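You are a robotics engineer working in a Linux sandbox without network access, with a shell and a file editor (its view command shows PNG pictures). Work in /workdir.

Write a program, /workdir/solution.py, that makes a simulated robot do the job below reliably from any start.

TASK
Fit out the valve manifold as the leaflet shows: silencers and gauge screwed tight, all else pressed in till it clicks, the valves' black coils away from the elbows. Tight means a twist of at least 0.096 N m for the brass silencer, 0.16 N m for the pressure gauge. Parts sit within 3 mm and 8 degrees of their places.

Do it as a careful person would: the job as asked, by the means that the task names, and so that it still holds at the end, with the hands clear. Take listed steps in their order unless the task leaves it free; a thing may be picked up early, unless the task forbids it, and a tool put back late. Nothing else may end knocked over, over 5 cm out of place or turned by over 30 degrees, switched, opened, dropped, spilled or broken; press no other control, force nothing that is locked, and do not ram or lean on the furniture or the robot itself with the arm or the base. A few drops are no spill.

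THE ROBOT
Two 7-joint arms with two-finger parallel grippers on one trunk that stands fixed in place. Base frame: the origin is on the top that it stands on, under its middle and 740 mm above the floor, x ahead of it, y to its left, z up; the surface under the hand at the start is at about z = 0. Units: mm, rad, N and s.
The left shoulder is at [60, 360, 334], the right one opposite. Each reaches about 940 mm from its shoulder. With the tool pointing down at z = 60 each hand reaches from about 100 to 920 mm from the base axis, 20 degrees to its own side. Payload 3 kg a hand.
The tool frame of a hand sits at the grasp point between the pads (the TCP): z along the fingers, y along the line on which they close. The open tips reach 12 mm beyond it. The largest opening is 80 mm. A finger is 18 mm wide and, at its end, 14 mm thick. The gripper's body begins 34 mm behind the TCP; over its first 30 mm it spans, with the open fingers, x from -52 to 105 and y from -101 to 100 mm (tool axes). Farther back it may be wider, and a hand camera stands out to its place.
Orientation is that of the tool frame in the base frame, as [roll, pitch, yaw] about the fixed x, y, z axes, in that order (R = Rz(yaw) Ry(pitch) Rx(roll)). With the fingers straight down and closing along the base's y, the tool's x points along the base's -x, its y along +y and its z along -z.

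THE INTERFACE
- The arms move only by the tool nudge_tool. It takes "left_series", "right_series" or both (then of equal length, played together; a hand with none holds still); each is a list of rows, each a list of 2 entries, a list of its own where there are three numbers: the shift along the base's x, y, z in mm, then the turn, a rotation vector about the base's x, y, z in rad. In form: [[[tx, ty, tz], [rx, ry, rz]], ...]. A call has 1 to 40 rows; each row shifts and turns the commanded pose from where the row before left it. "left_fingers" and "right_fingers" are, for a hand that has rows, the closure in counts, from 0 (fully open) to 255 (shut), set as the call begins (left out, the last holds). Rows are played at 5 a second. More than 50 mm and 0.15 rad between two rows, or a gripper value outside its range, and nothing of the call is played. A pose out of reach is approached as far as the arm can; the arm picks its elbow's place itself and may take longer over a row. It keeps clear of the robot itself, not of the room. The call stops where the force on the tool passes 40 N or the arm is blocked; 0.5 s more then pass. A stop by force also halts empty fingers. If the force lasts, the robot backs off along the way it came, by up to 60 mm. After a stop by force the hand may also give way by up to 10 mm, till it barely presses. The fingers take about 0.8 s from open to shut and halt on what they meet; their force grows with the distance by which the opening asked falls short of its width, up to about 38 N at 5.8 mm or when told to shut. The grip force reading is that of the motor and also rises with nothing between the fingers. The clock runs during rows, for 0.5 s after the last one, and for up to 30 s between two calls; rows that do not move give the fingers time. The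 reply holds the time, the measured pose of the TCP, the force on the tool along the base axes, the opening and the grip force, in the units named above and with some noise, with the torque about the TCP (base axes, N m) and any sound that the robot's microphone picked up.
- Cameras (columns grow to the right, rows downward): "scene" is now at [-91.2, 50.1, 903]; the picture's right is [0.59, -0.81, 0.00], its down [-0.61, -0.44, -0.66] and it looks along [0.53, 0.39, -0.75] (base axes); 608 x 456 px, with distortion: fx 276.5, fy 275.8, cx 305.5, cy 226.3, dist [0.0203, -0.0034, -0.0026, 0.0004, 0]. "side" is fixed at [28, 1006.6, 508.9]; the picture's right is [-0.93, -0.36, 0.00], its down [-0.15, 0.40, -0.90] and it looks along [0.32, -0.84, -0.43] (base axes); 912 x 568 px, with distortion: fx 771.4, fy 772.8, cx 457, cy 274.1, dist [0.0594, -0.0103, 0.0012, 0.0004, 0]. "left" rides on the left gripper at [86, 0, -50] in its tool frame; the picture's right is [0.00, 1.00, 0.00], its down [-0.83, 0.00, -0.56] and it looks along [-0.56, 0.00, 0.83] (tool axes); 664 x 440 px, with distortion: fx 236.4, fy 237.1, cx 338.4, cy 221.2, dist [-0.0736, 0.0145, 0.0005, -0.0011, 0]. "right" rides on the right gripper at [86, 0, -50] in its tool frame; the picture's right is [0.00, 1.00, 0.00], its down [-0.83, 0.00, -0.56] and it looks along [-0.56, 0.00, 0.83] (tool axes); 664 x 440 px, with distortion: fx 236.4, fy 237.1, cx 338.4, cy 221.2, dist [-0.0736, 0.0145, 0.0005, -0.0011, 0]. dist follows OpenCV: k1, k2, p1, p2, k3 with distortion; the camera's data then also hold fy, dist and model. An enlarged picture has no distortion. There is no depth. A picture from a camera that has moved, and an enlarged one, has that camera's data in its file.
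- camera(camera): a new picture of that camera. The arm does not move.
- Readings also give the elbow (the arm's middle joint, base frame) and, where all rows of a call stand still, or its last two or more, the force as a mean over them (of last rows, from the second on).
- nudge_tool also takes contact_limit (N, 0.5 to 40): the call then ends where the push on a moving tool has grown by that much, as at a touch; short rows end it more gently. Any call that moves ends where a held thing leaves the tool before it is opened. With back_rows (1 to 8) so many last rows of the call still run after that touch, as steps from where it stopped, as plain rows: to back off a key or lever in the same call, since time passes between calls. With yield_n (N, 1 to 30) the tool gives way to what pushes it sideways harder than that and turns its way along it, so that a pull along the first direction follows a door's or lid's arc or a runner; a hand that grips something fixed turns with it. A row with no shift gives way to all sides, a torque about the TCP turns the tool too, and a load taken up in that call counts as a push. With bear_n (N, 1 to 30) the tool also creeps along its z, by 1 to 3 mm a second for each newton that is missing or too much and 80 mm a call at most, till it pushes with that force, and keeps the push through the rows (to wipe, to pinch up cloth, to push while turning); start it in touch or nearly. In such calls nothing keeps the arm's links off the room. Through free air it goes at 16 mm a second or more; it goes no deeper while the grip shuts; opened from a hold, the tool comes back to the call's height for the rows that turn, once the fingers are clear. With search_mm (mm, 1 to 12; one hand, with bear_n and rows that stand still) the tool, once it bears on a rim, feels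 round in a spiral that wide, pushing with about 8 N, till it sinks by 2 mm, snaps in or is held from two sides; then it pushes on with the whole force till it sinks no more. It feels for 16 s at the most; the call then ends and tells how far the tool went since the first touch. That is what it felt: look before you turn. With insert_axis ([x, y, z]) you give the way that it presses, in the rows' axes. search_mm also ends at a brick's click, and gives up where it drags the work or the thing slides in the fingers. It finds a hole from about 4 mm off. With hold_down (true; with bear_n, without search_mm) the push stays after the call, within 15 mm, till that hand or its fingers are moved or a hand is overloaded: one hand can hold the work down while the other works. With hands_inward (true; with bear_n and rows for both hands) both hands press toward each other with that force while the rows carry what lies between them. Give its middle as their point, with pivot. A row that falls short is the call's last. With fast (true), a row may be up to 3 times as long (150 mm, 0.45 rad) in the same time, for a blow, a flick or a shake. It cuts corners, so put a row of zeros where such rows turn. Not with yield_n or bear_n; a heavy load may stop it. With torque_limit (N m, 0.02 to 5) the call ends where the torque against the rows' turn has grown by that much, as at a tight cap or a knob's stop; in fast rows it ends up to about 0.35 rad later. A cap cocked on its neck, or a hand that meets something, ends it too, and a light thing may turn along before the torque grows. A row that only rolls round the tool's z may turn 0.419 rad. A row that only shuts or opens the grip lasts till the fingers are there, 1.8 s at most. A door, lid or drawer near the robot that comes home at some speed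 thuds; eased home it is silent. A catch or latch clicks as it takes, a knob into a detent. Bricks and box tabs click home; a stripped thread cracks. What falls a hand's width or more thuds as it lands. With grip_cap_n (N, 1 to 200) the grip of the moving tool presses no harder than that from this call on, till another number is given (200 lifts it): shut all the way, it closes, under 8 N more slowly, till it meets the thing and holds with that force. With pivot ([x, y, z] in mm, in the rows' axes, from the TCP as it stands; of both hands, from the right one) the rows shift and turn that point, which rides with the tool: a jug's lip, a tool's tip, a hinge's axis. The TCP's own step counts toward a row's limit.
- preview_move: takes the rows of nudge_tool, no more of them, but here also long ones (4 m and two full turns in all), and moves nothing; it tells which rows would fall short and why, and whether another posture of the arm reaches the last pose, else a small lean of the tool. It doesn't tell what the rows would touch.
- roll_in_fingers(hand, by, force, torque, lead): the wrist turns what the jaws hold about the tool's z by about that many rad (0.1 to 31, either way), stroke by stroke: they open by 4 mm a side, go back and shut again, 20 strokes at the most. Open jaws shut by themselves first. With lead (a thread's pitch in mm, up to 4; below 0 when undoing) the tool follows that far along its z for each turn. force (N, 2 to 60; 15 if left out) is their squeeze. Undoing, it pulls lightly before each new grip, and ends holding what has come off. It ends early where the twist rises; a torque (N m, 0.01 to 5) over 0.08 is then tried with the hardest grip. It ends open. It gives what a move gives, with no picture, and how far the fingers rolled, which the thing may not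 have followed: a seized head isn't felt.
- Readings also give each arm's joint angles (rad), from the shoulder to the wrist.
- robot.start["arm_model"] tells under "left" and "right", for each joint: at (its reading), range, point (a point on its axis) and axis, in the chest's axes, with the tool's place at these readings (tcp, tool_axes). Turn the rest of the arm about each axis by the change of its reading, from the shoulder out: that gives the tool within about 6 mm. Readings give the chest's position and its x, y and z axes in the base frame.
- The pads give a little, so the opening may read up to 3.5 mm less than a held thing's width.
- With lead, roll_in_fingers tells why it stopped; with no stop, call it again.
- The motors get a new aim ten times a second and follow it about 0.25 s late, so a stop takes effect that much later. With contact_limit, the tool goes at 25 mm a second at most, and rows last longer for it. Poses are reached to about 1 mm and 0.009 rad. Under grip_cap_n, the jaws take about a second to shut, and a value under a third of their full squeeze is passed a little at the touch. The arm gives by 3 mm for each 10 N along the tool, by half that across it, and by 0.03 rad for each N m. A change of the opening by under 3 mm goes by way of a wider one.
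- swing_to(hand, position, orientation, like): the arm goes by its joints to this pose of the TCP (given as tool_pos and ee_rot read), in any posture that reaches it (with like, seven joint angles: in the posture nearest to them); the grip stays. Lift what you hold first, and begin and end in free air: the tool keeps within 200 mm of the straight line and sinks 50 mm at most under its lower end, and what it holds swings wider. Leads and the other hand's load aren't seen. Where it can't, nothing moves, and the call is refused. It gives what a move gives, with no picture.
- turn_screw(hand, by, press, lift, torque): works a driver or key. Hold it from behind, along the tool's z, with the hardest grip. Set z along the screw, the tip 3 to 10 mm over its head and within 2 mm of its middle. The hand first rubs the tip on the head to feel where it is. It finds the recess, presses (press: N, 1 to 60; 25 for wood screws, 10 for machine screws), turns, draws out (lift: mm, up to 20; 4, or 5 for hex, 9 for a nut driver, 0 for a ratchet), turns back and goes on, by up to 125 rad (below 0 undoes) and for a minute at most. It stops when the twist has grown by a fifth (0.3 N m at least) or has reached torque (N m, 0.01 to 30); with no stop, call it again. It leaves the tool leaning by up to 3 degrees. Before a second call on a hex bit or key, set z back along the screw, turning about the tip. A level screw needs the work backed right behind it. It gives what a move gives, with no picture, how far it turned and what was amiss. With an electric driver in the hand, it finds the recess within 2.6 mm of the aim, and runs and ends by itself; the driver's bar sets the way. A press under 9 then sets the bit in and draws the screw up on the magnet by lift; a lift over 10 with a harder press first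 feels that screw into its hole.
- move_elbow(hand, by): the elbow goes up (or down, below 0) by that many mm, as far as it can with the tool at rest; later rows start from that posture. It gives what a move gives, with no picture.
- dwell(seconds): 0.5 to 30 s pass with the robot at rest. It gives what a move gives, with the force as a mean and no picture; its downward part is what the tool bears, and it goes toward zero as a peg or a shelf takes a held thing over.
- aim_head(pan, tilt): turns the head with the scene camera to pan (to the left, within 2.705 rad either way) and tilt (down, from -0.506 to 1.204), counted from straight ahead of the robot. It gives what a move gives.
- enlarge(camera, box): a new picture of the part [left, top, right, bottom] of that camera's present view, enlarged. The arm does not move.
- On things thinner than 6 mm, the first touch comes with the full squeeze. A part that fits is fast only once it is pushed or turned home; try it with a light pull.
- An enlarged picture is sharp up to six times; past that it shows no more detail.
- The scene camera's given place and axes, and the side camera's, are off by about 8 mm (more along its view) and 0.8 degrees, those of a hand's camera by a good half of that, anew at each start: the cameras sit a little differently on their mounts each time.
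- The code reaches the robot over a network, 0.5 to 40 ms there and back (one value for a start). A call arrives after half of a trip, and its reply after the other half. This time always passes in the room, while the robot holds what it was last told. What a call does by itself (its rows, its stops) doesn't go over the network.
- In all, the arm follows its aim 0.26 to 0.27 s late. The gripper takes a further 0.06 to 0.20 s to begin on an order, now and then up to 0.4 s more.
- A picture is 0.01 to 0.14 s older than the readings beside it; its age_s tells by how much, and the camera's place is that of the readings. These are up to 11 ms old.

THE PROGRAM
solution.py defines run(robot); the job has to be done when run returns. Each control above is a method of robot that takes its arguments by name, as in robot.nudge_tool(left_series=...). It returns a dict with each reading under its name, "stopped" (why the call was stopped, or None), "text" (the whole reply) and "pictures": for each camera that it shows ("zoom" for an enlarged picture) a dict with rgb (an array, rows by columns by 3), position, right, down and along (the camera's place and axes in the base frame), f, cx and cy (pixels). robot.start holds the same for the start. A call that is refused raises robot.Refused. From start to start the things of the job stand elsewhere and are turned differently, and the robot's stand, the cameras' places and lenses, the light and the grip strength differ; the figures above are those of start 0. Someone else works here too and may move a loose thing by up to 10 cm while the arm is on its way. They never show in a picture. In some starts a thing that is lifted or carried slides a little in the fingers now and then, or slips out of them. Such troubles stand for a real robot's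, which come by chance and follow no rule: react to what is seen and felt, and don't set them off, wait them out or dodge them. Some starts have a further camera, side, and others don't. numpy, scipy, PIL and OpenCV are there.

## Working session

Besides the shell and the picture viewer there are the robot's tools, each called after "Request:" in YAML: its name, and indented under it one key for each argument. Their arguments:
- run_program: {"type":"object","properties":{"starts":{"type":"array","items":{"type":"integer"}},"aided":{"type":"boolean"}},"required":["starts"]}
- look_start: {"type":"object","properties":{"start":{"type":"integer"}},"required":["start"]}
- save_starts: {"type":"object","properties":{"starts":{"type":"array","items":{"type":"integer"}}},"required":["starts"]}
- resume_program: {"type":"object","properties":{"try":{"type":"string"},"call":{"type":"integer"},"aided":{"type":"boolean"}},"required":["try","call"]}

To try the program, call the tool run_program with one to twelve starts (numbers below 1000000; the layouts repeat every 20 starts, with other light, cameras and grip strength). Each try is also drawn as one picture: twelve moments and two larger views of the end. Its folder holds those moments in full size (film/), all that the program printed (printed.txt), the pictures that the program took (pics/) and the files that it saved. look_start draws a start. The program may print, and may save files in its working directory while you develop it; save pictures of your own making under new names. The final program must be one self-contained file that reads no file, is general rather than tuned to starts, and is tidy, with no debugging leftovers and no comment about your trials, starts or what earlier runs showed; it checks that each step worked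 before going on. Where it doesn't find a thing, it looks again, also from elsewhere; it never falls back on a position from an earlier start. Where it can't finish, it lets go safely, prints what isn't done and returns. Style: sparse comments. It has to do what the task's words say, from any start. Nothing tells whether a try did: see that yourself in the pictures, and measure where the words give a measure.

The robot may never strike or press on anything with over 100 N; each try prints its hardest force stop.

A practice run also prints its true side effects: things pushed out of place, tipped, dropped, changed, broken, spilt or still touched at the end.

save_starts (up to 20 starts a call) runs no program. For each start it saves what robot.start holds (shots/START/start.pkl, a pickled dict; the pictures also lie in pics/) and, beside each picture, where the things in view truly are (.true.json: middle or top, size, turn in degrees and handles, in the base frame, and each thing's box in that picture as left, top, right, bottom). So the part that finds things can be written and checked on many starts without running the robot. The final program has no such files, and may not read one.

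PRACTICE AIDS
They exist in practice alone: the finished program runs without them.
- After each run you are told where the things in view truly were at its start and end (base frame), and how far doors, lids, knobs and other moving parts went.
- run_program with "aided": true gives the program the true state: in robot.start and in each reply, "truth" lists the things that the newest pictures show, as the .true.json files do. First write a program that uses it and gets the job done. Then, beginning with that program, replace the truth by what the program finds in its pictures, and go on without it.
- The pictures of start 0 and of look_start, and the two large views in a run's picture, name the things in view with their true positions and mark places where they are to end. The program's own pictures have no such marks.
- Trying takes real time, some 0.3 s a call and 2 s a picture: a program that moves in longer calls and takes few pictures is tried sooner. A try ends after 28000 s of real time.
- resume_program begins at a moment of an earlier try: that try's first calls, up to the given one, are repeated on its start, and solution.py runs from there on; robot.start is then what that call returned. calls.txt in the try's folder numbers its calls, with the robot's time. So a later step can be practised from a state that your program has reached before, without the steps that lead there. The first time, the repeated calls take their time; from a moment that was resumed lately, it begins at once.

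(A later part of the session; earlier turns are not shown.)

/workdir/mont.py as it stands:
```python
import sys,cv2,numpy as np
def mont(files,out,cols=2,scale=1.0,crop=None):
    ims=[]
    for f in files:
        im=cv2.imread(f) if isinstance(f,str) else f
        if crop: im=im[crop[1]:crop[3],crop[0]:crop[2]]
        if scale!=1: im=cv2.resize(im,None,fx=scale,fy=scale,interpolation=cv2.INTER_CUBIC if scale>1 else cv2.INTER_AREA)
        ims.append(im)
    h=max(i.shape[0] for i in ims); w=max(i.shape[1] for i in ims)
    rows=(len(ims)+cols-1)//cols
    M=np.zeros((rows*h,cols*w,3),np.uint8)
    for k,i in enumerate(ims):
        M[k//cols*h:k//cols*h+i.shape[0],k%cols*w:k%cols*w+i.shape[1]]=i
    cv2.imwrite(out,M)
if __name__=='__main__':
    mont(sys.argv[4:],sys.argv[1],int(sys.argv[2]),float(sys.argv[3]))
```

View /workdir/v/a.png

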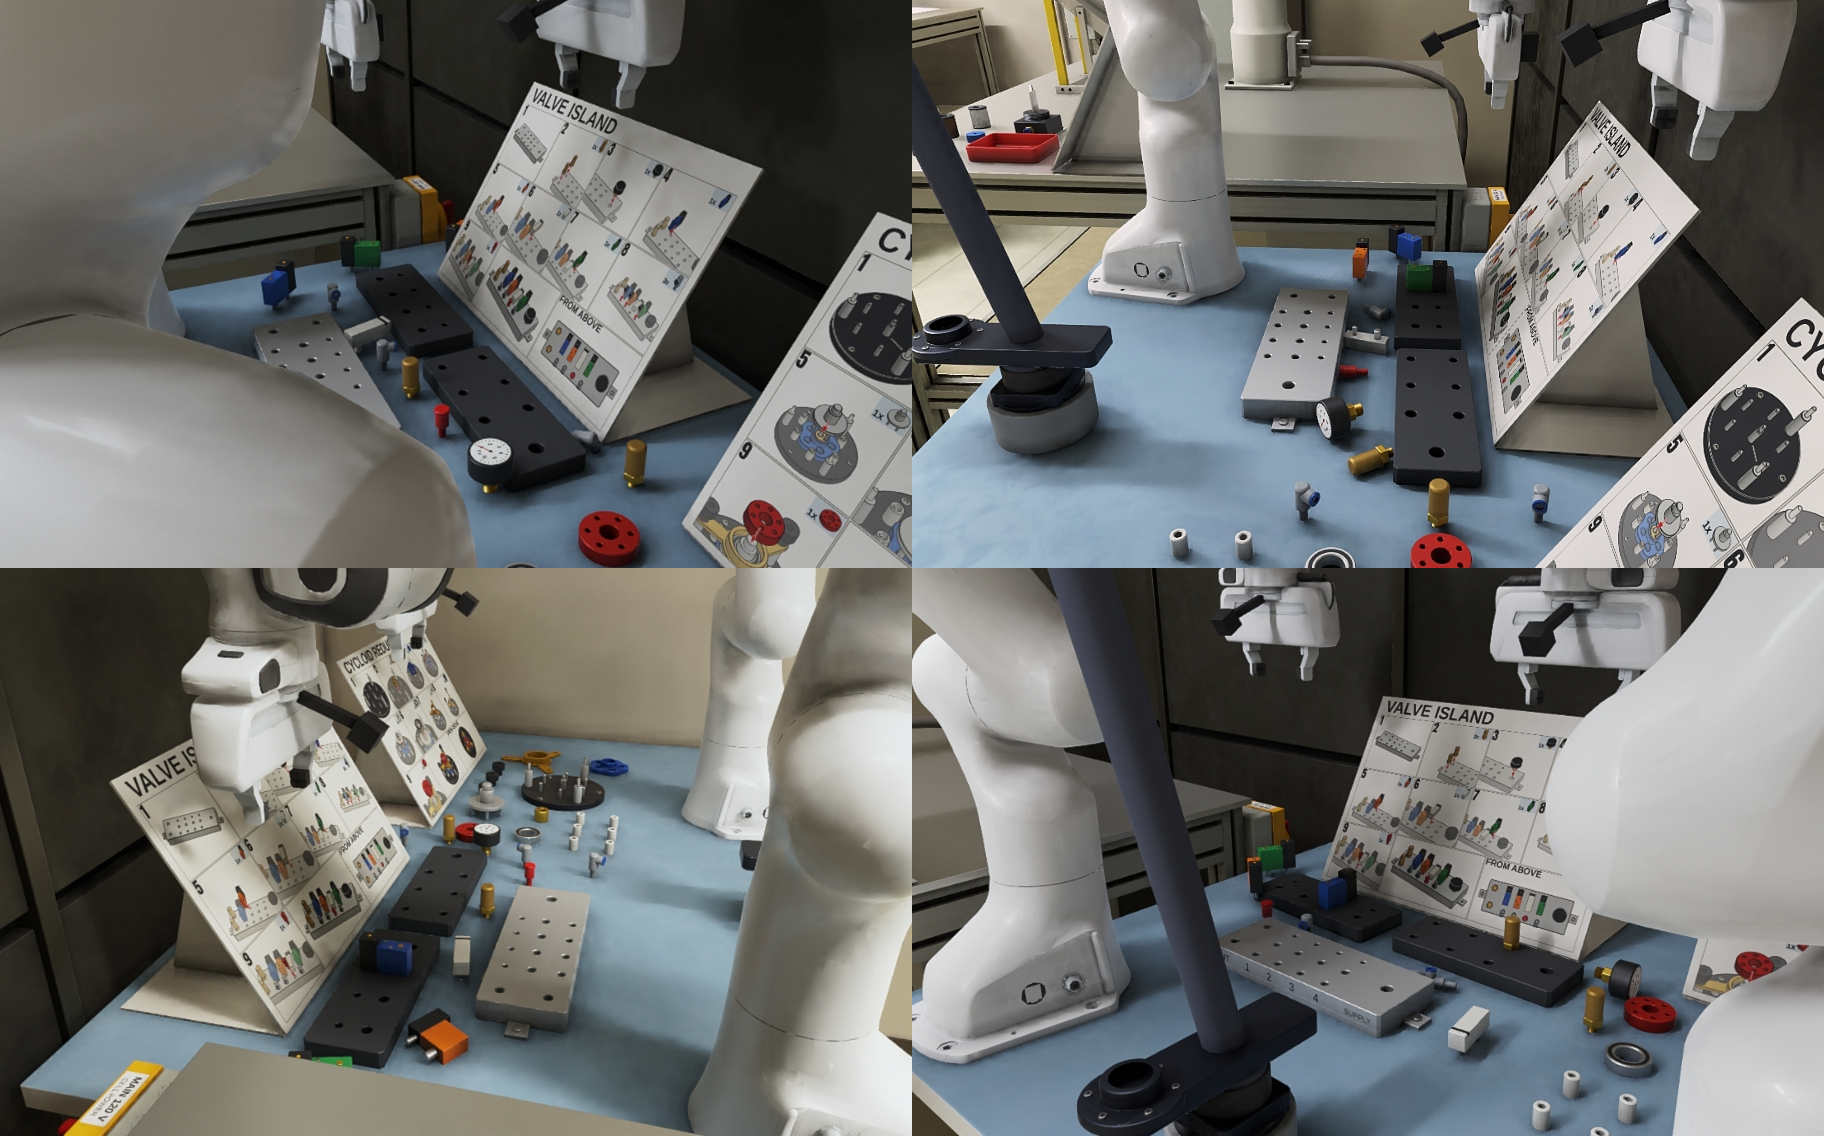

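View /workdir/v/b.png

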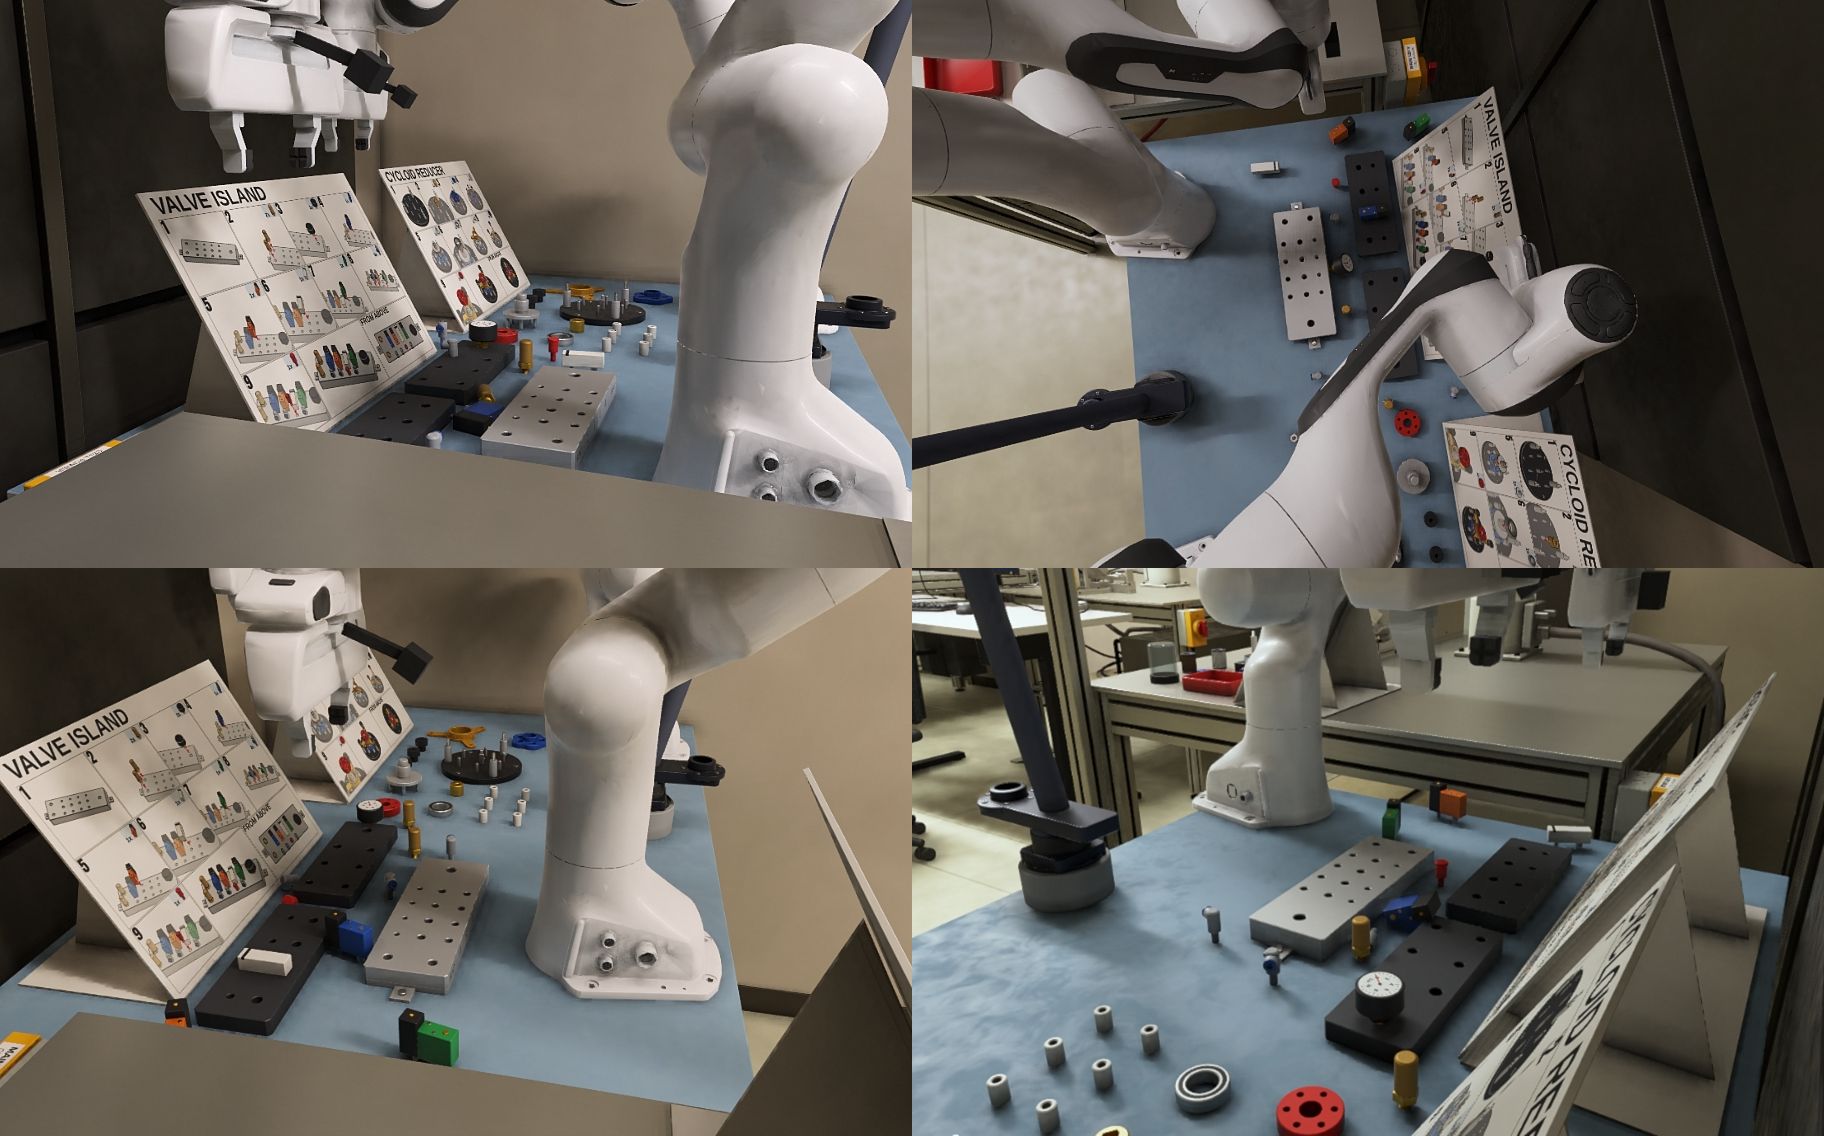

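```bash
cd /workdir; cat > solution.py <<'E'
import numpy as np, time, json
from scipy.spatial.transform import Rotation as Rot
def run(robot):
    s=robot.start
    print([k for k in s.keys()])
    print(json.dumps(s.get('truth'))[:3000])
    print([m for m in dir(robot) if not m.startswith('_')])
    r=robot.nudge_tool(right_series=[[[0,-30,0],[0,0,0]]]*8)
    print(r['text']); print(r.keys()); print(r['pictures'].keys())
    r=robot.aim_head(pan=0.33,tilt=0.85)
    print(r['text']); print(r['pictures'].keys())
    r=robot.enlarge(camera='scene',box=[240,140,400,290])
    print(r['text']); print({k:v for k,v in r['pictures']['zoom'].items() if k!='rgb'}, r['pictures']['zoom']['rgb'].shape)
    r=robot.nudge_tool(left_series=[[[-10,-25,-8],[0,0,0]]]*9)
    print(r['text'])
    r=robot.camera(camera='left')
    print(r['text'])
    r=robot.enlarge(camera='left',box=[200,190,460,330])
    print({k:v for k,v in r['pictures']['zoom'].items() if k!='rgb'}, r['pictures']['zoom']['rgb'].shape)
    r=robot.enlarge(camera='left',box=[200,20,460,190])
    r=robot.enlarge(camera='left',box=[300,60,400,130])
    print({k:v for k,v in r['pictures']['zoom'].items() if k!='rgb'}, r['pictures']['zoom']['rgb'].shape)
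    print(json.dumps(r.get('truth'))[:3000])
E
```

```text
(no output)
```

Request:
run_program:
  starts: [0]
  aided: true

```text
start 0: the program ran to its end; ended at 6 s after 8 calls; force stops 0; side effects: none; picture: runs/002_start0/film.png
truly, at the start (base frame, mm): blue valve middle [377.0, 404.0, 27.0], turned -97.0 degrees; orange valve middle [455.0, 503.0, 35.0], turned -90.0 degrees; green valve middle [275.0, 502.0, 27.0], turned 175.0 degrees; blanking module middle [455.0, 347.0, 23.0], turned -90.0 degrees; elbow connector middle [390.0, 317.0, 19.0], turned -170.0 degrees; elbow connector middle [583.0, 49.0, 19.0], turned 160.0 degrees; elbow connector middle [392.0, 135.0, 7.0], turned -29.0 degrees; stop plug middle [342.0, 530.0, 17.0], turned -6.0 degrees; brass silencer middle [360.0, 360.0, 23.0], turned -62.0 degrees; brass silencer middle [345.0, 141.0, 23.0], turned 146.0 degrees; pressure gauge middle [403.0, 47.0, 22.0], turned -3.0 degrees; output flange middle [460.0, -20.0, 7.0], turned -90.0 degrees; pin carrier middle [455.0, -115.0, 29.0], turned -75.0 degrees; ball bearing middle [370.0, -35.0, 6.0], turned -90.0 degrees; valve holder middle [455.0, 425.0, 10.0], turned -90.0 degrees; fitting holder middle [449.0, 173.0, 10.0], turned -81.0 degrees
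truly, at the end (base frame, mm): blue valve middle [377.0, 404.0, 27.0], turned -97.0 degrees; orange valve middle [455.0, 503.0, 35.0], turned -90.0 degrees; green valve middle [275.0, 502.0, 27.0], turned 175.0 degrees; blanking module middle [455.0, 347.0, 23.0], turned -90.0 degrees; elbow connector middle [390.0, 317.0, 19.0], turned -170.0 degrees; elbow connector middle [583.0, 49.0, 19.0], turned 160.0 degrees; elbow connector middle [392.0, 135.0, 7.0], turned -29.0 degrees; stop plug middle [342.0, 530.0, 17.0], turned -6.0 degrees; brass silencer middle [360.0, 360.0, 23.0], turned -62.0 degrees; brass silencer middle [345.0, 141.0, 23.0], turned 146.0 degrees; pressure gauge middle [403.0, 47.0, 22.0], turned -3.0 degrees; leaflet middle [624.0, -240.0, 133.0], turned -90.0 degrees; fitting holder middle [449.0, 173.0, 10.0], turned -81.0 degrees; valve holder middle [455.0, 425.0, 10.0], turned -90.0 degrees; knurled nut middle [475.0, -195.0, 12.0], turned -90.0 degrees; knurled nut middle [475.0, -255.0, 12.0], turned -90.0 degrees
e_s': 0.031} (441, 664, 3)
{'position': array([258.9, 291.8, 331. ]), 'right': array([-4.0e-04,  1.0e+00,  2.6e-03]), 'down': array([ 0.8268, -0.0011,  0.5626]), 'along': array([ 0.5626,  0.0024, -0.8268]), 'f': 1383.6, 'cx': 260.2, 'cy': 979.1, 'age_s': 0.047} (441, 664, 3)
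[{"name": "blue valve", "centre": [377.0, 404.0, 27.0], "size": [18.0, 56.0, 54.0], "yaw": -97.0, "tilt": 0, "foot_top_z": [0.0, 54.0]}, {"name": "orange valve", "centre": [455.0, 503.0, 35.0], "size": [18.0, 56.0, 54.0], "yaw": -90.0, "tilt": 0, "foot_top_z": [8.0, 62.0]}, {"name": "green valve", "centre": [275.0, 502.0, 27.0], "size": [18.0, 56.0, 54.0], "yaw": 175.0, "tilt": 0, "foot_top_z": [0.0, 54.0]}, {"name": "blanking module", "centre": [455.0, 347.0, 23.0], "size": [18.0, 56.0, 30.0], "yaw": -90.0, "tilt": 0, "foot_top_z": [8.0, 38.0]}, {"name": "elbow connector", "centre": [390.0, 317.0, 19.0], "size": [14.0, 20.0, 38.0], "yaw": -170.0, "tilt": 0, "foot_top_z": [0.0, 38.0]}, {"name": "elbow connector", "centre": [583.0, 49.0, 19.0], "size": [14.0, 20.0, 38.0], "yaw": 160.0, "tilt": 0, "foot_top_z": [0.0, 38.0]}, {"name": "elbow connector", "centre": [392.0, 135.0, 7.0], "size": [14.0, 20.0, 38.0], "yaw": -29.0, "tilt": 90, "foot_top_z": [-1.0, 15.0]}, {"name": "stop plug", "centre": [342.0, 530.0, 17.0], "size": [16.0, 16.0, 34.0], "yaw": -6.0, "tilt": 0, "foot_top_z": [0.0, 34.0]}, {"name": "brass silencer", "centre": [360.0, 360.0, 23.0], "size": [21.0, 18.0, 46.0], "yaw": -62.0, "tilt": 0, "foot_top_z": [0.0, 46.0]}, {"name": "brass silencer", "centre": [345.0, 141.0, 23.0], "size": [21.0, 18.0, 46.0], "yaw": 146.0, "tilt": 0, "foot_top_z": [0.0, 46.0]}, {"name": "pressure gauge", "centre": [403.0, 47.0, 22.0], "size": [42.0, 42.0, 43.0], "yaw": -3.0, "tilt": 0, "foot_top_z": [0.0, 43.0]}, {"name": "leaflet", "centre": [624.0, -240.0, 133.0], "size": [420.0, 193.0, 265.0], "yaw": -90.0, "tilt": 0, "foot_top_z": [0.0, 265.0]}, {"name": "fitting holder", "centre": [449.0, 173.0, 10.0], "size": [216.0, 84.0, 20.0], "yaw": -81.0, "tilt": 0, "foot_top_z": [0.0,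 20.0]}, {"name": "valve holder", "centre": [455.0, 425.0, 10.0], "size": [216.0, 84.0, 20.0], "yaw": -90.0, "tilt": 0, "foot_top_z": [0.0, 20.0]}, {"name": "knurled nut", "centre": [475.0, -195.0, 12.0], "size": [25.0, 25.0, 24.0], "yaw": -90.0, "tilt": 0, "foot_top_z": [0.0, 24.0]}, {"name": "knurled nut", "centre": [475.0, -255.0, 12.0], "size": [25.0, 25.0, 24.0], "yaw": -90.0, "tilt": 0, "foot_top_z": [0.0, 24.0]}]
```

```bash
cd /workdir; ls -R runs/002_start0; cut -c1-600 runs/002_start0/printed.txt | head -90; cat runs/002_start0/calls.txt
```

```text
runs/002_start0:
calls.txt
film
film.png
pics
printed.txt
solution.py

runs/002_start0/film:
00_0s.png
01_0s.png
02_0s.png
03_6s.png
04_6s.png
05_6s.png
06_6s.png
07_6s.png
08_6s.png
09_6s.png
10_6s.png
11_6s.png

runs/002_start0/pics:
000_left.json
000_left.png
000_right.json
000_right.png
000_scene.json
000_scene.png
000_side.json
000_side.png
003_zoom.json
003_zoom.png
006_left.json
006_left.png
007_zoom.json
007_zoom.png
008_zoom.json
008_zoom.png
009_zoom.json
009_zoom.png
['stopped', 'text', 'time', 'left_tool_pos', 'left_ee_rot', 'left_contact_force', 'left_wrist_torque', 'left_opening', 'left_gripper_force', 'left_joint angles', 'left_elbow', 'right_tool_pos', 'right_ee_rot', 'right_contact_force', 'right_wrist_torque', 'right_opening', 'right_gripper_force', 'right_joint angles', 'right_elbow', 'chest position', 'chest axes', 'head pan, tilt', 'truth', 'pictures', 'arm_model']
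[{"name": "blue valve", "centre": [377.0, 404.0, 27.0], "size": [18.0, 56.0, 54.0], "yaw": -97.0, "tilt": 0, "foot_top_z": [0.0, 54.0]}, {"name": "orange valve", "centre": [455.0, 503.0, 35.0], "size": [18.0, 56.0, 54.0], "yaw": -90.0, "tilt": 0, "foot_top_z": [8.0, 62.0]}, {"name": "green valve", "centre": [275.0, 502.0, 27.0], "size": [18.0, 56.0, 54.0], "yaw": 175.0, "tilt": 0, "foot_top_z": [0.0, 54.0]}, {"name": "blanking module", "centre": [455.0, 347.0, 23.0], "size": [18.0, 56.0, 30.0], "yaw": -90.0, "tilt": 0, "foot_top_z": [8.0, 38.0]}, {"name": "elbow connector", "centre": [390.0, 3
['Refused', 'start']
time: 2.2
left_tool_pos: [435.0, 518.0, 352.9]
left_ee_rot: [3.142, 0.0, 3.141]
left_contact_force: [-0.1, -0.3, 0.3]
left_wrist_torque: [-0.03, -0.02, -0.01]
left_opening: 79.9
left_gripper_force: 0.1
left_joint angles: [-0.384, -0.447, -0.014, 2.473, -0.005, 1.115, -0.393]
left_elbow: [-0.3, 341.0, 654.1]
right_tool_pos: [484.6, -214.8, 335.0]
right_ee_rot: [3.138, 0.0, -3.141]
right_contact_force: [-0.2, 0.5, -0.1]
right_wrist_torque: [0.0, 0.0, -0.01]
right_opening: 80.1
right_gripper_force: 0.1
right_joint angles: [0.456, -0.3, -0.12, 2.386, -0.038, 1.052, 0.36]
right_elbow: [53.3, -378.0, 660.3]
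right joints allow a turn about the tool's z of: [1.745, -4.712]
chest position: [0.1, -0.0, 333.9]
chest axes: [[1.0, -0.0001, 0.0], [0.0001, 1.0, 0.0], [0.0, 0.0, 1.0]]
head pan, tilt: [0.628, 0.85]
dict_keys(['stopped', 'text', 'time', 'left_tool_pos', 'left_ee_rot', 'left_contact_force', 'left_wrist_torque', 'left_opening', 'left_gripper_force', 'left_joint angles', 'left_elbow', 'right_tool_pos', 'right_ee_rot', 'right_contact_force', 'right_wrist_torque', 'right_opening', 'right_gripper_force', 'right_joint angles', 'right_elbow', "right joints allow a turn about the tool's z of", 'chest position', 'chest axes', 'head pan, tilt', 'truth', 'pictures'])
dict_keys([])
time: 3.4
left_tool_pos: [434.9, 518.1, 352.9]
left_ee_rot: [3.142, 0.0, 3.141]
left_contact_force: [0.2, 0.6, 0.1]
left_wrist_torque: [0.01, 0.03, -0.02]
left_opening: 79.9
left_gripper_force: 0.3
left_joint angles: [-0.384, -0.449, -0.014, 2.473, -0.007, 1.115, -0.393]
left_elbow: [-0.3, 341.0, 654.1]
right_tool_pos: [484.7, -214.5, 335.0]
right_ee_rot: [3.142, 0.0, 3.142]
right_contact_force: [0.5, -0.3, -0.3]
right_wrist_torque: [0.0, -0.01, 0.0]
right_opening: 80.1
right_gripper_force: 0.1
right_joint angles: [0.456, -0.298, -0.119, 2.386, -0.04, 1.054, 0.361]
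right_elbow: [50.1, -371.0, 661.3]
chest position: [0.1, -0.0, 333.9]
chest axes: [[1.0, 0.0, 0.0], [0.0, 1.0, 0.0], [0.0, 0.0, 1.0]]
head pan, tilt: [0.33, 0.85]
dict_keys([])
3.03 times; it has an f, cx and cy of its own
{'position': array([-79.6,  27.6, 903. ]), 'right': array([ 0.3244, -0.9459,  0.    ]), 'down': array([-0.7111, -0.2439, -0.6595]), 'along': array([ 0.6238,  0.2139, -0.7517]), 'f': 837.5, 'cx': 260.3, 'cy': 260.7, 'age_s': 0.017} (454, 608, 3)
time: 5.8
left_tool_pos: [345.5, 292.4, 280.5]
left_ee_rot: [3.138, 0.002, 3.142]
left_contact_force: [0.3, 0.1, -0.1]
left_wrist_torque: [-0.03, 0.01, 0.0]
left_opening: 79.9
left_gripper_force: 0.1
left_joint angles: [-0.065, -0.822, 0.314, 2.896, 0.258, 1.056, 0.024]
left_elbow: [-114.8, 322.1, 606.5]
right_tool_pos: [484.7, -214.6, 335.0]
right_ee_rot: [3.142, 0.0, 3.142]
right_contact_force: [0.1, -0.1, -0.3]
right_wrist_torque: [0.03, 0.0, 0.01]
right_opening: 80.1
right_gripper_force: 0.1
right_joint angles: [0.456, -0.298, -0.119, 2.386, -0.04, 1.054, 0.361]
right_elbow: [50.1, -371.0, 661.3]
left joints allow a turn about the tool's z of: [4.712, -2.443]
chest position: [0.1, -0.0, 333.9]
chest axes: [[1.0, 0.0, 0.0], [0.0, 1.0, 0.0], [0.0, 0.0, 1.0]]
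head pan, tilt: [0.33, 0.85]
taken
{'position': array([258.8, 291.7, 330.9]), 'right': array([-6.0e-04,  1.0e+00,  3.3e-03]), 'down': array([ 0.8266, -0.0014,  0.5628]), 'along': array([ 0.5628,  0.0032, -0.8266]), 'f': 582.0, 'cx': 353.4, 'cy': 120.9, 'age_s': 0.031} (441, 664, 3)
{'position': array([258.9, 291.8, 331. ]), 'right': array([-4.0e-04,  1.0e+00,  2.6e-03]), 'down': array([ 0.8268, -0.0011,  0.5626]), 'along': array([ 0.5626,  0.0024, -0.8268]), 'f': 1383.6, 'cx': 260.2, 'cy': 979.1, 'age_s': 0.047} (441, 664, 3)
[{"name": "blue valve", "centre": [377.0, 404.0, 27.0], "size": [18.0, 56.0, 54.0], "yaw": -97.0, "tilt": 0, "foot_top_z": [0.0, 54.0]}, {"name": "orange valve", "centre": [455.0, 503.0, 35.0], "size": [18.0, 56.0, 54.0], "yaw": -90.0, "tilt": 0, "foot_top_z": [8.0, 62.0]}, {"name": "green valve", "centre": [275.0, 502.0, 27.0], "size": [18.0, 56.0, 54.0], "yaw": 175.0, "tilt": 0, "foot_top_z": [0.0, 54.0]}, {"name": "blanking module", "centre": [455.0, 347.0, 23.0], "size": [18.0, 56.0, 30.0], "yaw": -90.0, "tilt": 0, "foot_top_z": [8.0, 38.0]}, {"name": "elbow connector", "centre": [390.0, 3
1 2.2 s nudge_tool
2 3.4 s aim_head
3 3.5 s enlarge
4 5.8 s nudge_tool
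5 5.8 s camera
6 5.8 s enlarge
7 5.9 s enlarge
8 5.9 s enlarge
```

View /workdir/runs/002_start0/film.png

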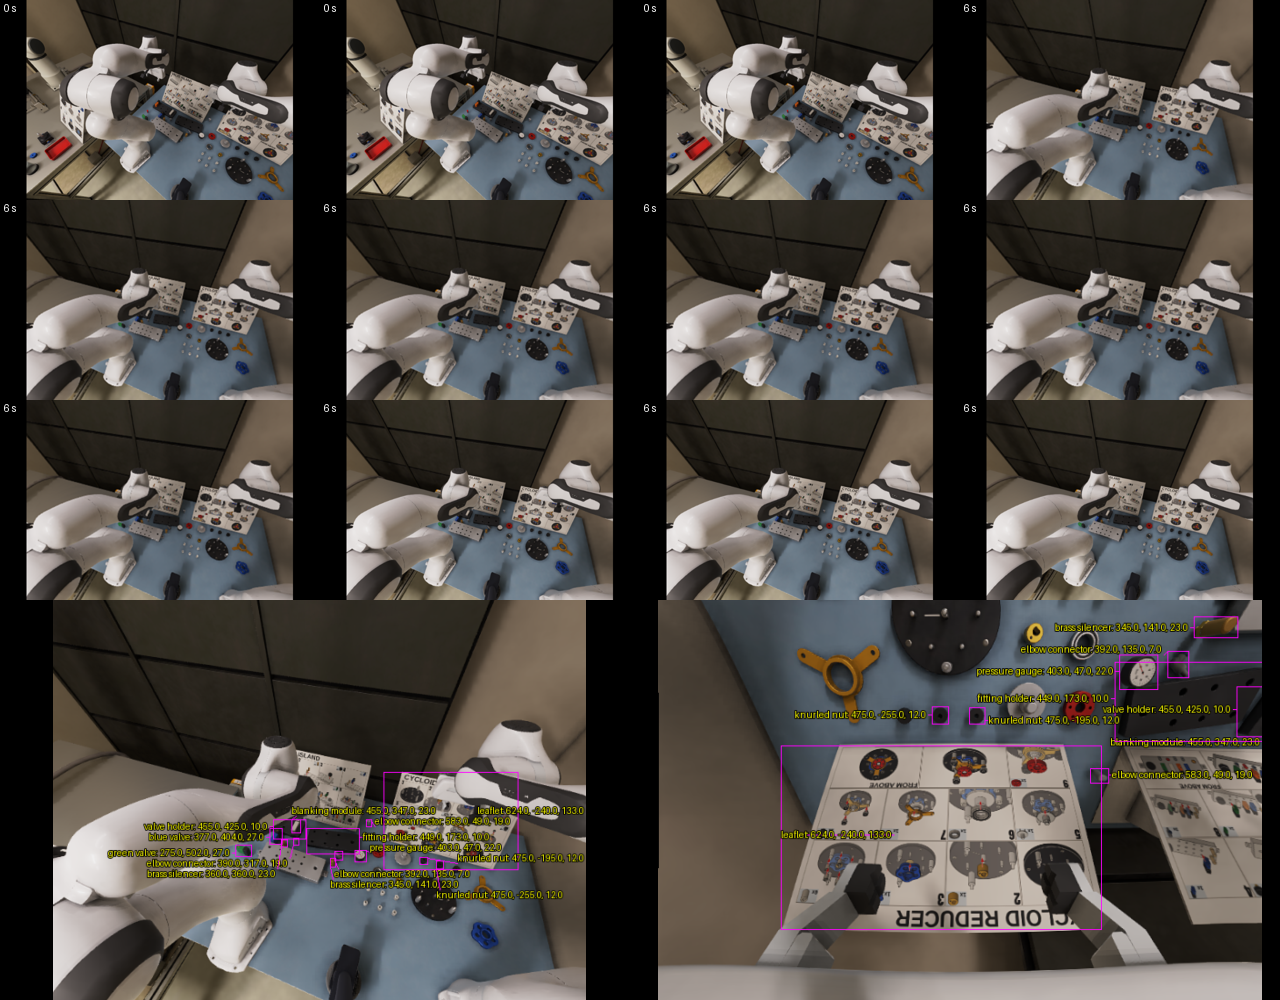

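```bash
cd /workdir; python3 mont.py v/a.png 2 1.3 runs/002_start0/pics/{006_left,007_zoom,008_zoom,009_zoom}.png
```

```text
(no output)
```

View /workdir/v/a.png

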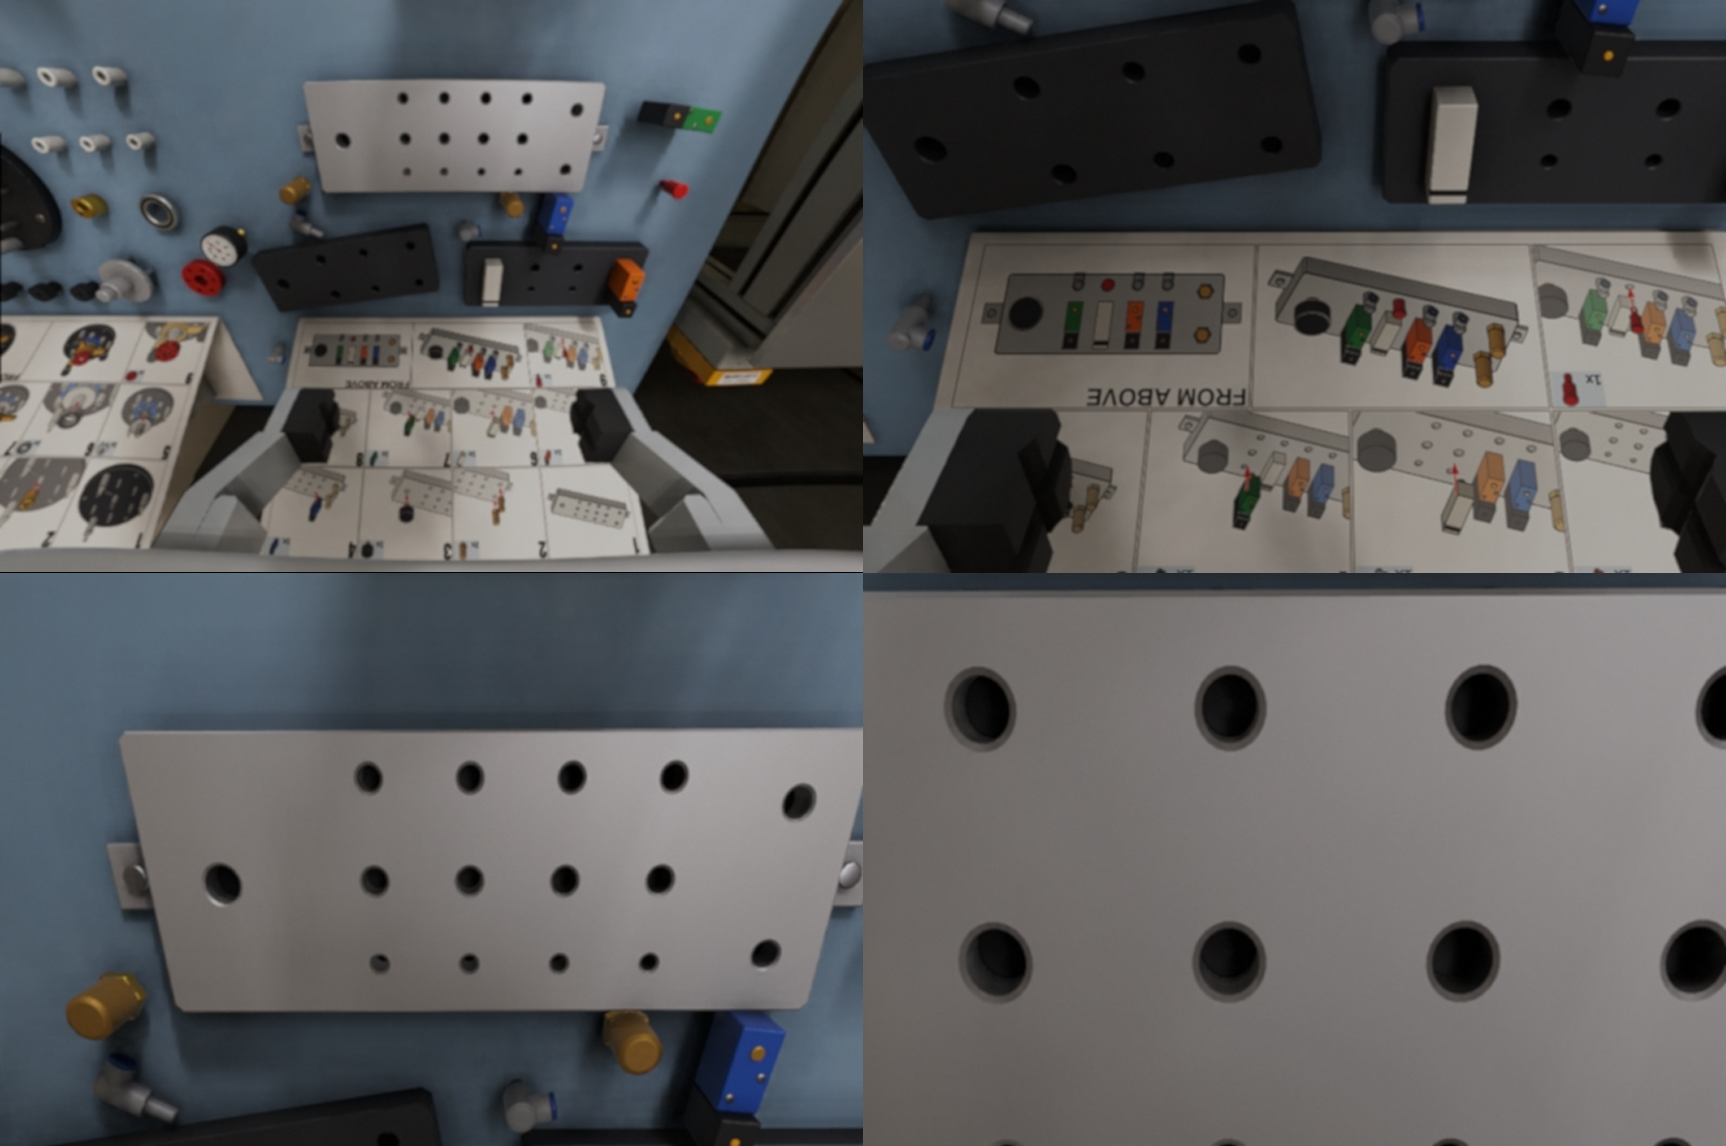

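```bash
cd /workdir; cat > lib0.py <<'E'
import numpy as np, time, json, pickle
from scipy.spatial.transform import Rotation as Rot
CAM_P=np.array([86.,0,-50])
CAM_R=np.array([[0,1,0],[-0.8269,0,-0.5624],[-0.5624,0,0.8269]]).T
def down(yaw=0,pitch=0,roll=0):
    return Rot.from_euler('z',yaw,degrees=True).as_matrix()@Rot.from_euler('xy',[roll,pitch],degrees=True).as_matrix()@np.diag([-1.,1,-1])
class B:
    def __init__(s,robot):
        s.r=robot; s.last=robot.start; s.log=[]
    def pose(s,h):
        return np.array(s.last[h+'_tool_pos'],float),Rot.from_euler('xyz',s.last[h+'_ee_rot']).as_matrix()
    def call(s,n,**k):
        r=getattr(s.r,n)(**k)
        if 'left_tool_pos' in r: s.last=r
        if r.get('stopped'): print('STOP',n,r['stopped'])
        return r
    def rows(s,h,p,R,step=40,turn=0.13):
        p0,R0=s.pose(h); d=np.array(p,float)-p0; w=Rot.from_matrix(R@R0.T).as_rotvec()
        n=int(max(1,np.ceil(np.linalg.norm(d)/step),np.ceil(np.linalg.norm(w)/turn)))
        return [[(d/n).tolist(),(w/n).tolist()]]*n
    def move(s,h,p,R,step=40,**k):
        rows=s.rows(h,p,R,step)
        for i in range(0,len(rows),38):
            r=s.call('nudge_tool',**{h+'_series':rows[i:i+38]+[[[0,0,0],[0,0,0]]]*(0 if 'contact_limit' in k else 2)},**k)
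        p1,R1=s.pose(h)
        print('move',h,np.round(p,1),'err',np.round(p1-p,1),np.round(Rot.from_matrix(R1@R.T).as_rotvec(),3),r[h+'_joint angles'])
        return r
    def zoom(s,cam,pt,size,tag='',hand=None):
        p,R=s.pose(cam); c=p+R@CAM_P; v=(R@CAM_R).T@(np.array(pt)-c)
        P=s.r.start['pictures'][cam]; x,y=v[0]/v[2],v[1]/v[2]; r2=x*x+y*y; k=1+P['dist'][0]*r2+P['dist'][1]*r2*r2
        u,w=P['cx']+P['f']*x*k,P['cy']+P['fy']*y*k
        H,W=P['rgb'].shape[:2]
        hw=min(size/2*P['f']/v[2],W/2); hh=hw*H/W
        u=np.clip(u,hw,W-hw); w=np.clip(w,hh,H-hh)
        r=s.call('enlarge',camera=cam,box=[int(u-hw),int(w-hh),int(u+hw),int(w+hh)])
        pic=dict(r['pictures']['zoom']); pic.update(tag=tag,cam=cam,tool=(s.last[cam+'_tool_pos'],s.last[cam+'_ee_rot']),read={k:v for k,v in s.last.items() if k not in('pictures','text')})
        s.log.append(pic); return pic
    def full(s,cam,tag=''):
        r=s.call('camera',camera=cam)
        pic=dict(r['pictures'][cam]); pic.update(tag=tag,cam=cam,read={k:v for k,v in s.last.items() if k not in('pictures','text')})
        s.log.append(pic); return pic
    def aim(s,h,pt,dist,R,off=0):
        a=np.radians(34.2+off); d=R@np.array([-np.sin(a),0,np.cos(a)])
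        return s.move(h,np.array(pt)-d*dist-R@CAM_P,R)
    def save(s): pickle.dump(s.log,open('log.pkl','wb'))
E
cat > m1.py <<'E'
def run(robot):
    b=B(robot)
    b.move('right',[400,-250,350],down())
    b.move('left',[400,300,300],down())
    b.aim('left',[615,300,120],330,down(0,-12),-10)
    b.full('left')
    for dy in(110,-110):
        for (x,z) in((665,190),(615,120),(560,45)):
            b.zoom('left',[x,300+dy,z],240,'leaf')
    M=[295,300,25]
    for yaw,pi,ro in[(0,0,0),(0,30,0),(-60,10,0),(-120,15,0),(-170,0,0),(-90,0,20),(60,20,-10),(30,-5,20)]:
        b.aim('left',M,300,down(yaw,pi,ro))
        b.zoom('left',M,380,'cal')
    b.move('left',[400,300,300],down())
    b.save()
E
cat lib0.py m1.py > solution.py
```

```text
(no output)
```

Request:
run_program:
  starts: [0]

```text
start 0: the program ran to its end; ended at 26 s after 27 calls; force stops 0; side effects: none; picture: runs/003_start0/film.png
truly, at the start (base frame, mm): blue valve middle [377.0, 404.0, 27.0], turned -97.0 degrees; orange valve middle [455.0, 503.0, 35.0], turned -90.0 degrees; green valve middle [275.0, 502.0, 27.0], turned 175.0 degrees; blanking module middle [455.0, 347.0, 23.0], turned -90.0 degrees; elbow connector middle [390.0, 317.0, 19.0], turned -170.0 degrees; elbow connector middle [583.0, 49.0, 19.0], turned 160.0 degrees; elbow connector middle [392.0, 135.0, 7.0], turned -29.0 degrees; stop plug middle [342.0, 530.0, 17.0], turned -6.0 degrees; brass silencer middle [360.0, 360.0, 23.0], turned -62.0 degrees; brass silencer middle [345.0, 141.0, 23.0], turned 146.0 degrees; pressure gauge middle [403.0, 47.0, 22.0], turned -3.0 degrees; output flange middle [460.0, -20.0, 7.0], turned -90.0 degrees; pin carrier middle [455.0, -115.0, 29.0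], turned -75.0 degrees; ball bearing middle [370.0, -35.0, 6.0], turned -90.0 degrees; valve holder middle [455.0, 425.0, 10.0], turned -90.0 degrees; fitting holder middle [449.0, 173.0, 10.0], turned -81.0 degrees
truly, at the end (base frame, mm): blue valve middle [377.0, 404.0, 27.0], turned -97.0 degrees; orange valve middle [455.0, 503.0, 35.0], turned -90.0 degrees; green valve middle [275.0, 502.0, 27.0], turned 175.0 degrees; blanking module middle [455.0, 347.0, 23.0], turned -90.0 degrees; elbow connector middle [390.0, 317.0, 19.0], turned -170.0 degrees; elbow connector middle [583.0, 49.0, 19.0], turned 160.0 degrees; elbow connector middle [392.0, 135.0, 7.0], turned -29.0 degrees; stop plug middle [342.0, 530.0, 17.0], turned -6.0 degrees; brass silencer middle [360.0, 360.0, 23.0], turned -62.0 degrees; brass silencer middle [345.0, 141.0, 23.0], turned 146.0 degrees; pressure gauge middle [403.0, 47.0, 22.0], turned -3.0 degrees; leaflet middle [624.0, 300.0, 133.0], turned -90.0 degrees; fitting holder middle [449.0, 173.0, 10.0], turned -81.0 degrees; valve holder middle [455.0, 425.0, 10.0], turned -90.0 degrees; knurled nut middle [475.0, -255.0, 12.0], turned -90.0 degrees; leaflet middle [624.0, -240.0, 133.0], turned -90.0 degrees
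move right [ 400 -250  350] err [ 0.3 -3.4 -0.6] [0. 0. 0.] [0.469, -0.623, -0.148, 2.611, -0.094, 1.15, 0.387]
move left [400 300 300] err [-0.3  0.1 -1.7] [-0.     0.    -0.001] [-0.126, -0.63, 0.297, 2.735, 0.202, 1.025, 0.009]
move left [514.6 300.  355.3] err [ 0.1 -0.1  1.6] [-0.004  0.003 -0.002] [-0.187, -0.412, 0.307, 2.473, 0.134, 0.86, 0.03]
move left [212.4 300.  223.1] err [68.9 -0.6 28.3] [ 0.002 -0.052 -0.   ] [-0.672, -1.724, 0.986, 3.039, 1.03, 1.737, -0.578]
move left [322.5 300.  237.9] err [-41.1  -0.7  13.6] [ 0.004 -0.564 -0.   ] [-0.682, -1.712, 0.988, 3.028, 1.023, 1.738, -0.583]
move left [271.5 340.7 234.5] err [-0.9 -0.6  2. ] [-0.001 -0.002  0.004] [-0.696, -1.585, 1.04, 3.033, 0.873, 1.625, -1.655]
move left [309.3 324.7 237.8] err [-10.8   4.9  -1.3] [-0.021 -0.001  0.304] [-0.639, -1.67, 1.157, 3.033, 0.998, 1.539, -2.339]
move left [376.4 314.3 223.1] err [-0.4 -0.   0.4] [ 0.002 -0.002 -0.002] [-0.817, -0.977, 1.056, 2.847, 0.915, 1.14, -3.505]
move left [227.2 382.6 211.2] err [103.1 -47.    8.8] [ 0.166  0.2   -0.95 ] [-0.761, -1.302, 1.025, 3.035, 1.115, 1.314, -3.231]
move left [259.8 307.8 236.6] err [ 70.6  27.6 -16.6] [-1.000e-03  5.490e-01  2.597e+00] [-0.764, -1.299, 1.025, 3.033, 1.112, 1.314, -3.234]
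move left [243.5 192.  203.3] err [ 86.9 143.4  16.7] [-0.024  0.428 -3.034] [-0.763, -1.299, 1.025, 3.033, 1.112, 1.314, -3.234]
move left [400 300 300] err [-0.1 -1.4 -0.3] [-0.002  0.001 -0.004] [-0.983, -1.164, 0.998, 2.653, 0.89, 1.457, -0.578]
```

```bash
cd /workdir; ls runs/003_start0 runs/003_start0/pics | tr '\n' ' '; python3 - <<'E'
import pickle,cv2
from mont import mont
L=pickle.load(open('runs/003_start0/log.pkl','rb'))
ims=[p['rgb'][::-1,::-1,::-1].copy() for p in L if p['tag']=='leaf']
mont([ims[i] for i in(0,3,1,4,2,5)],'v/a.png',2,1.2)
E
```

```text
runs/003_start0: calls.txt film film.png log.pkl pics printed.txt solution.py  runs/003_start0/pics: 000_left.json 000_left.png 000_right.json 000_right.png 000_scene.json 000_scene.png 000_side.json 000_side.png 005_left.json 005_left.png 006_zoom.json 006_zoom.png 007_zoom.json 007_zoom.png 008_zoom.json 008_zoom.png 009_zoom.json 009_zoom.png 010_zoom.json 010_zoom.png 011_zoom.json 011_zoom.png 013_zoom.json 013_zoom.png 015_zoom.json 015_zoom.png 018_zoom.json 018_zoom.png 020_zoom.json 020_zoom.png 022_zoom.json 022_zoom.png 025_zoom.json 025_zoom.png 027_zoom.json 027_zoom.png 029_zoom.json 029_zoom.png 
```

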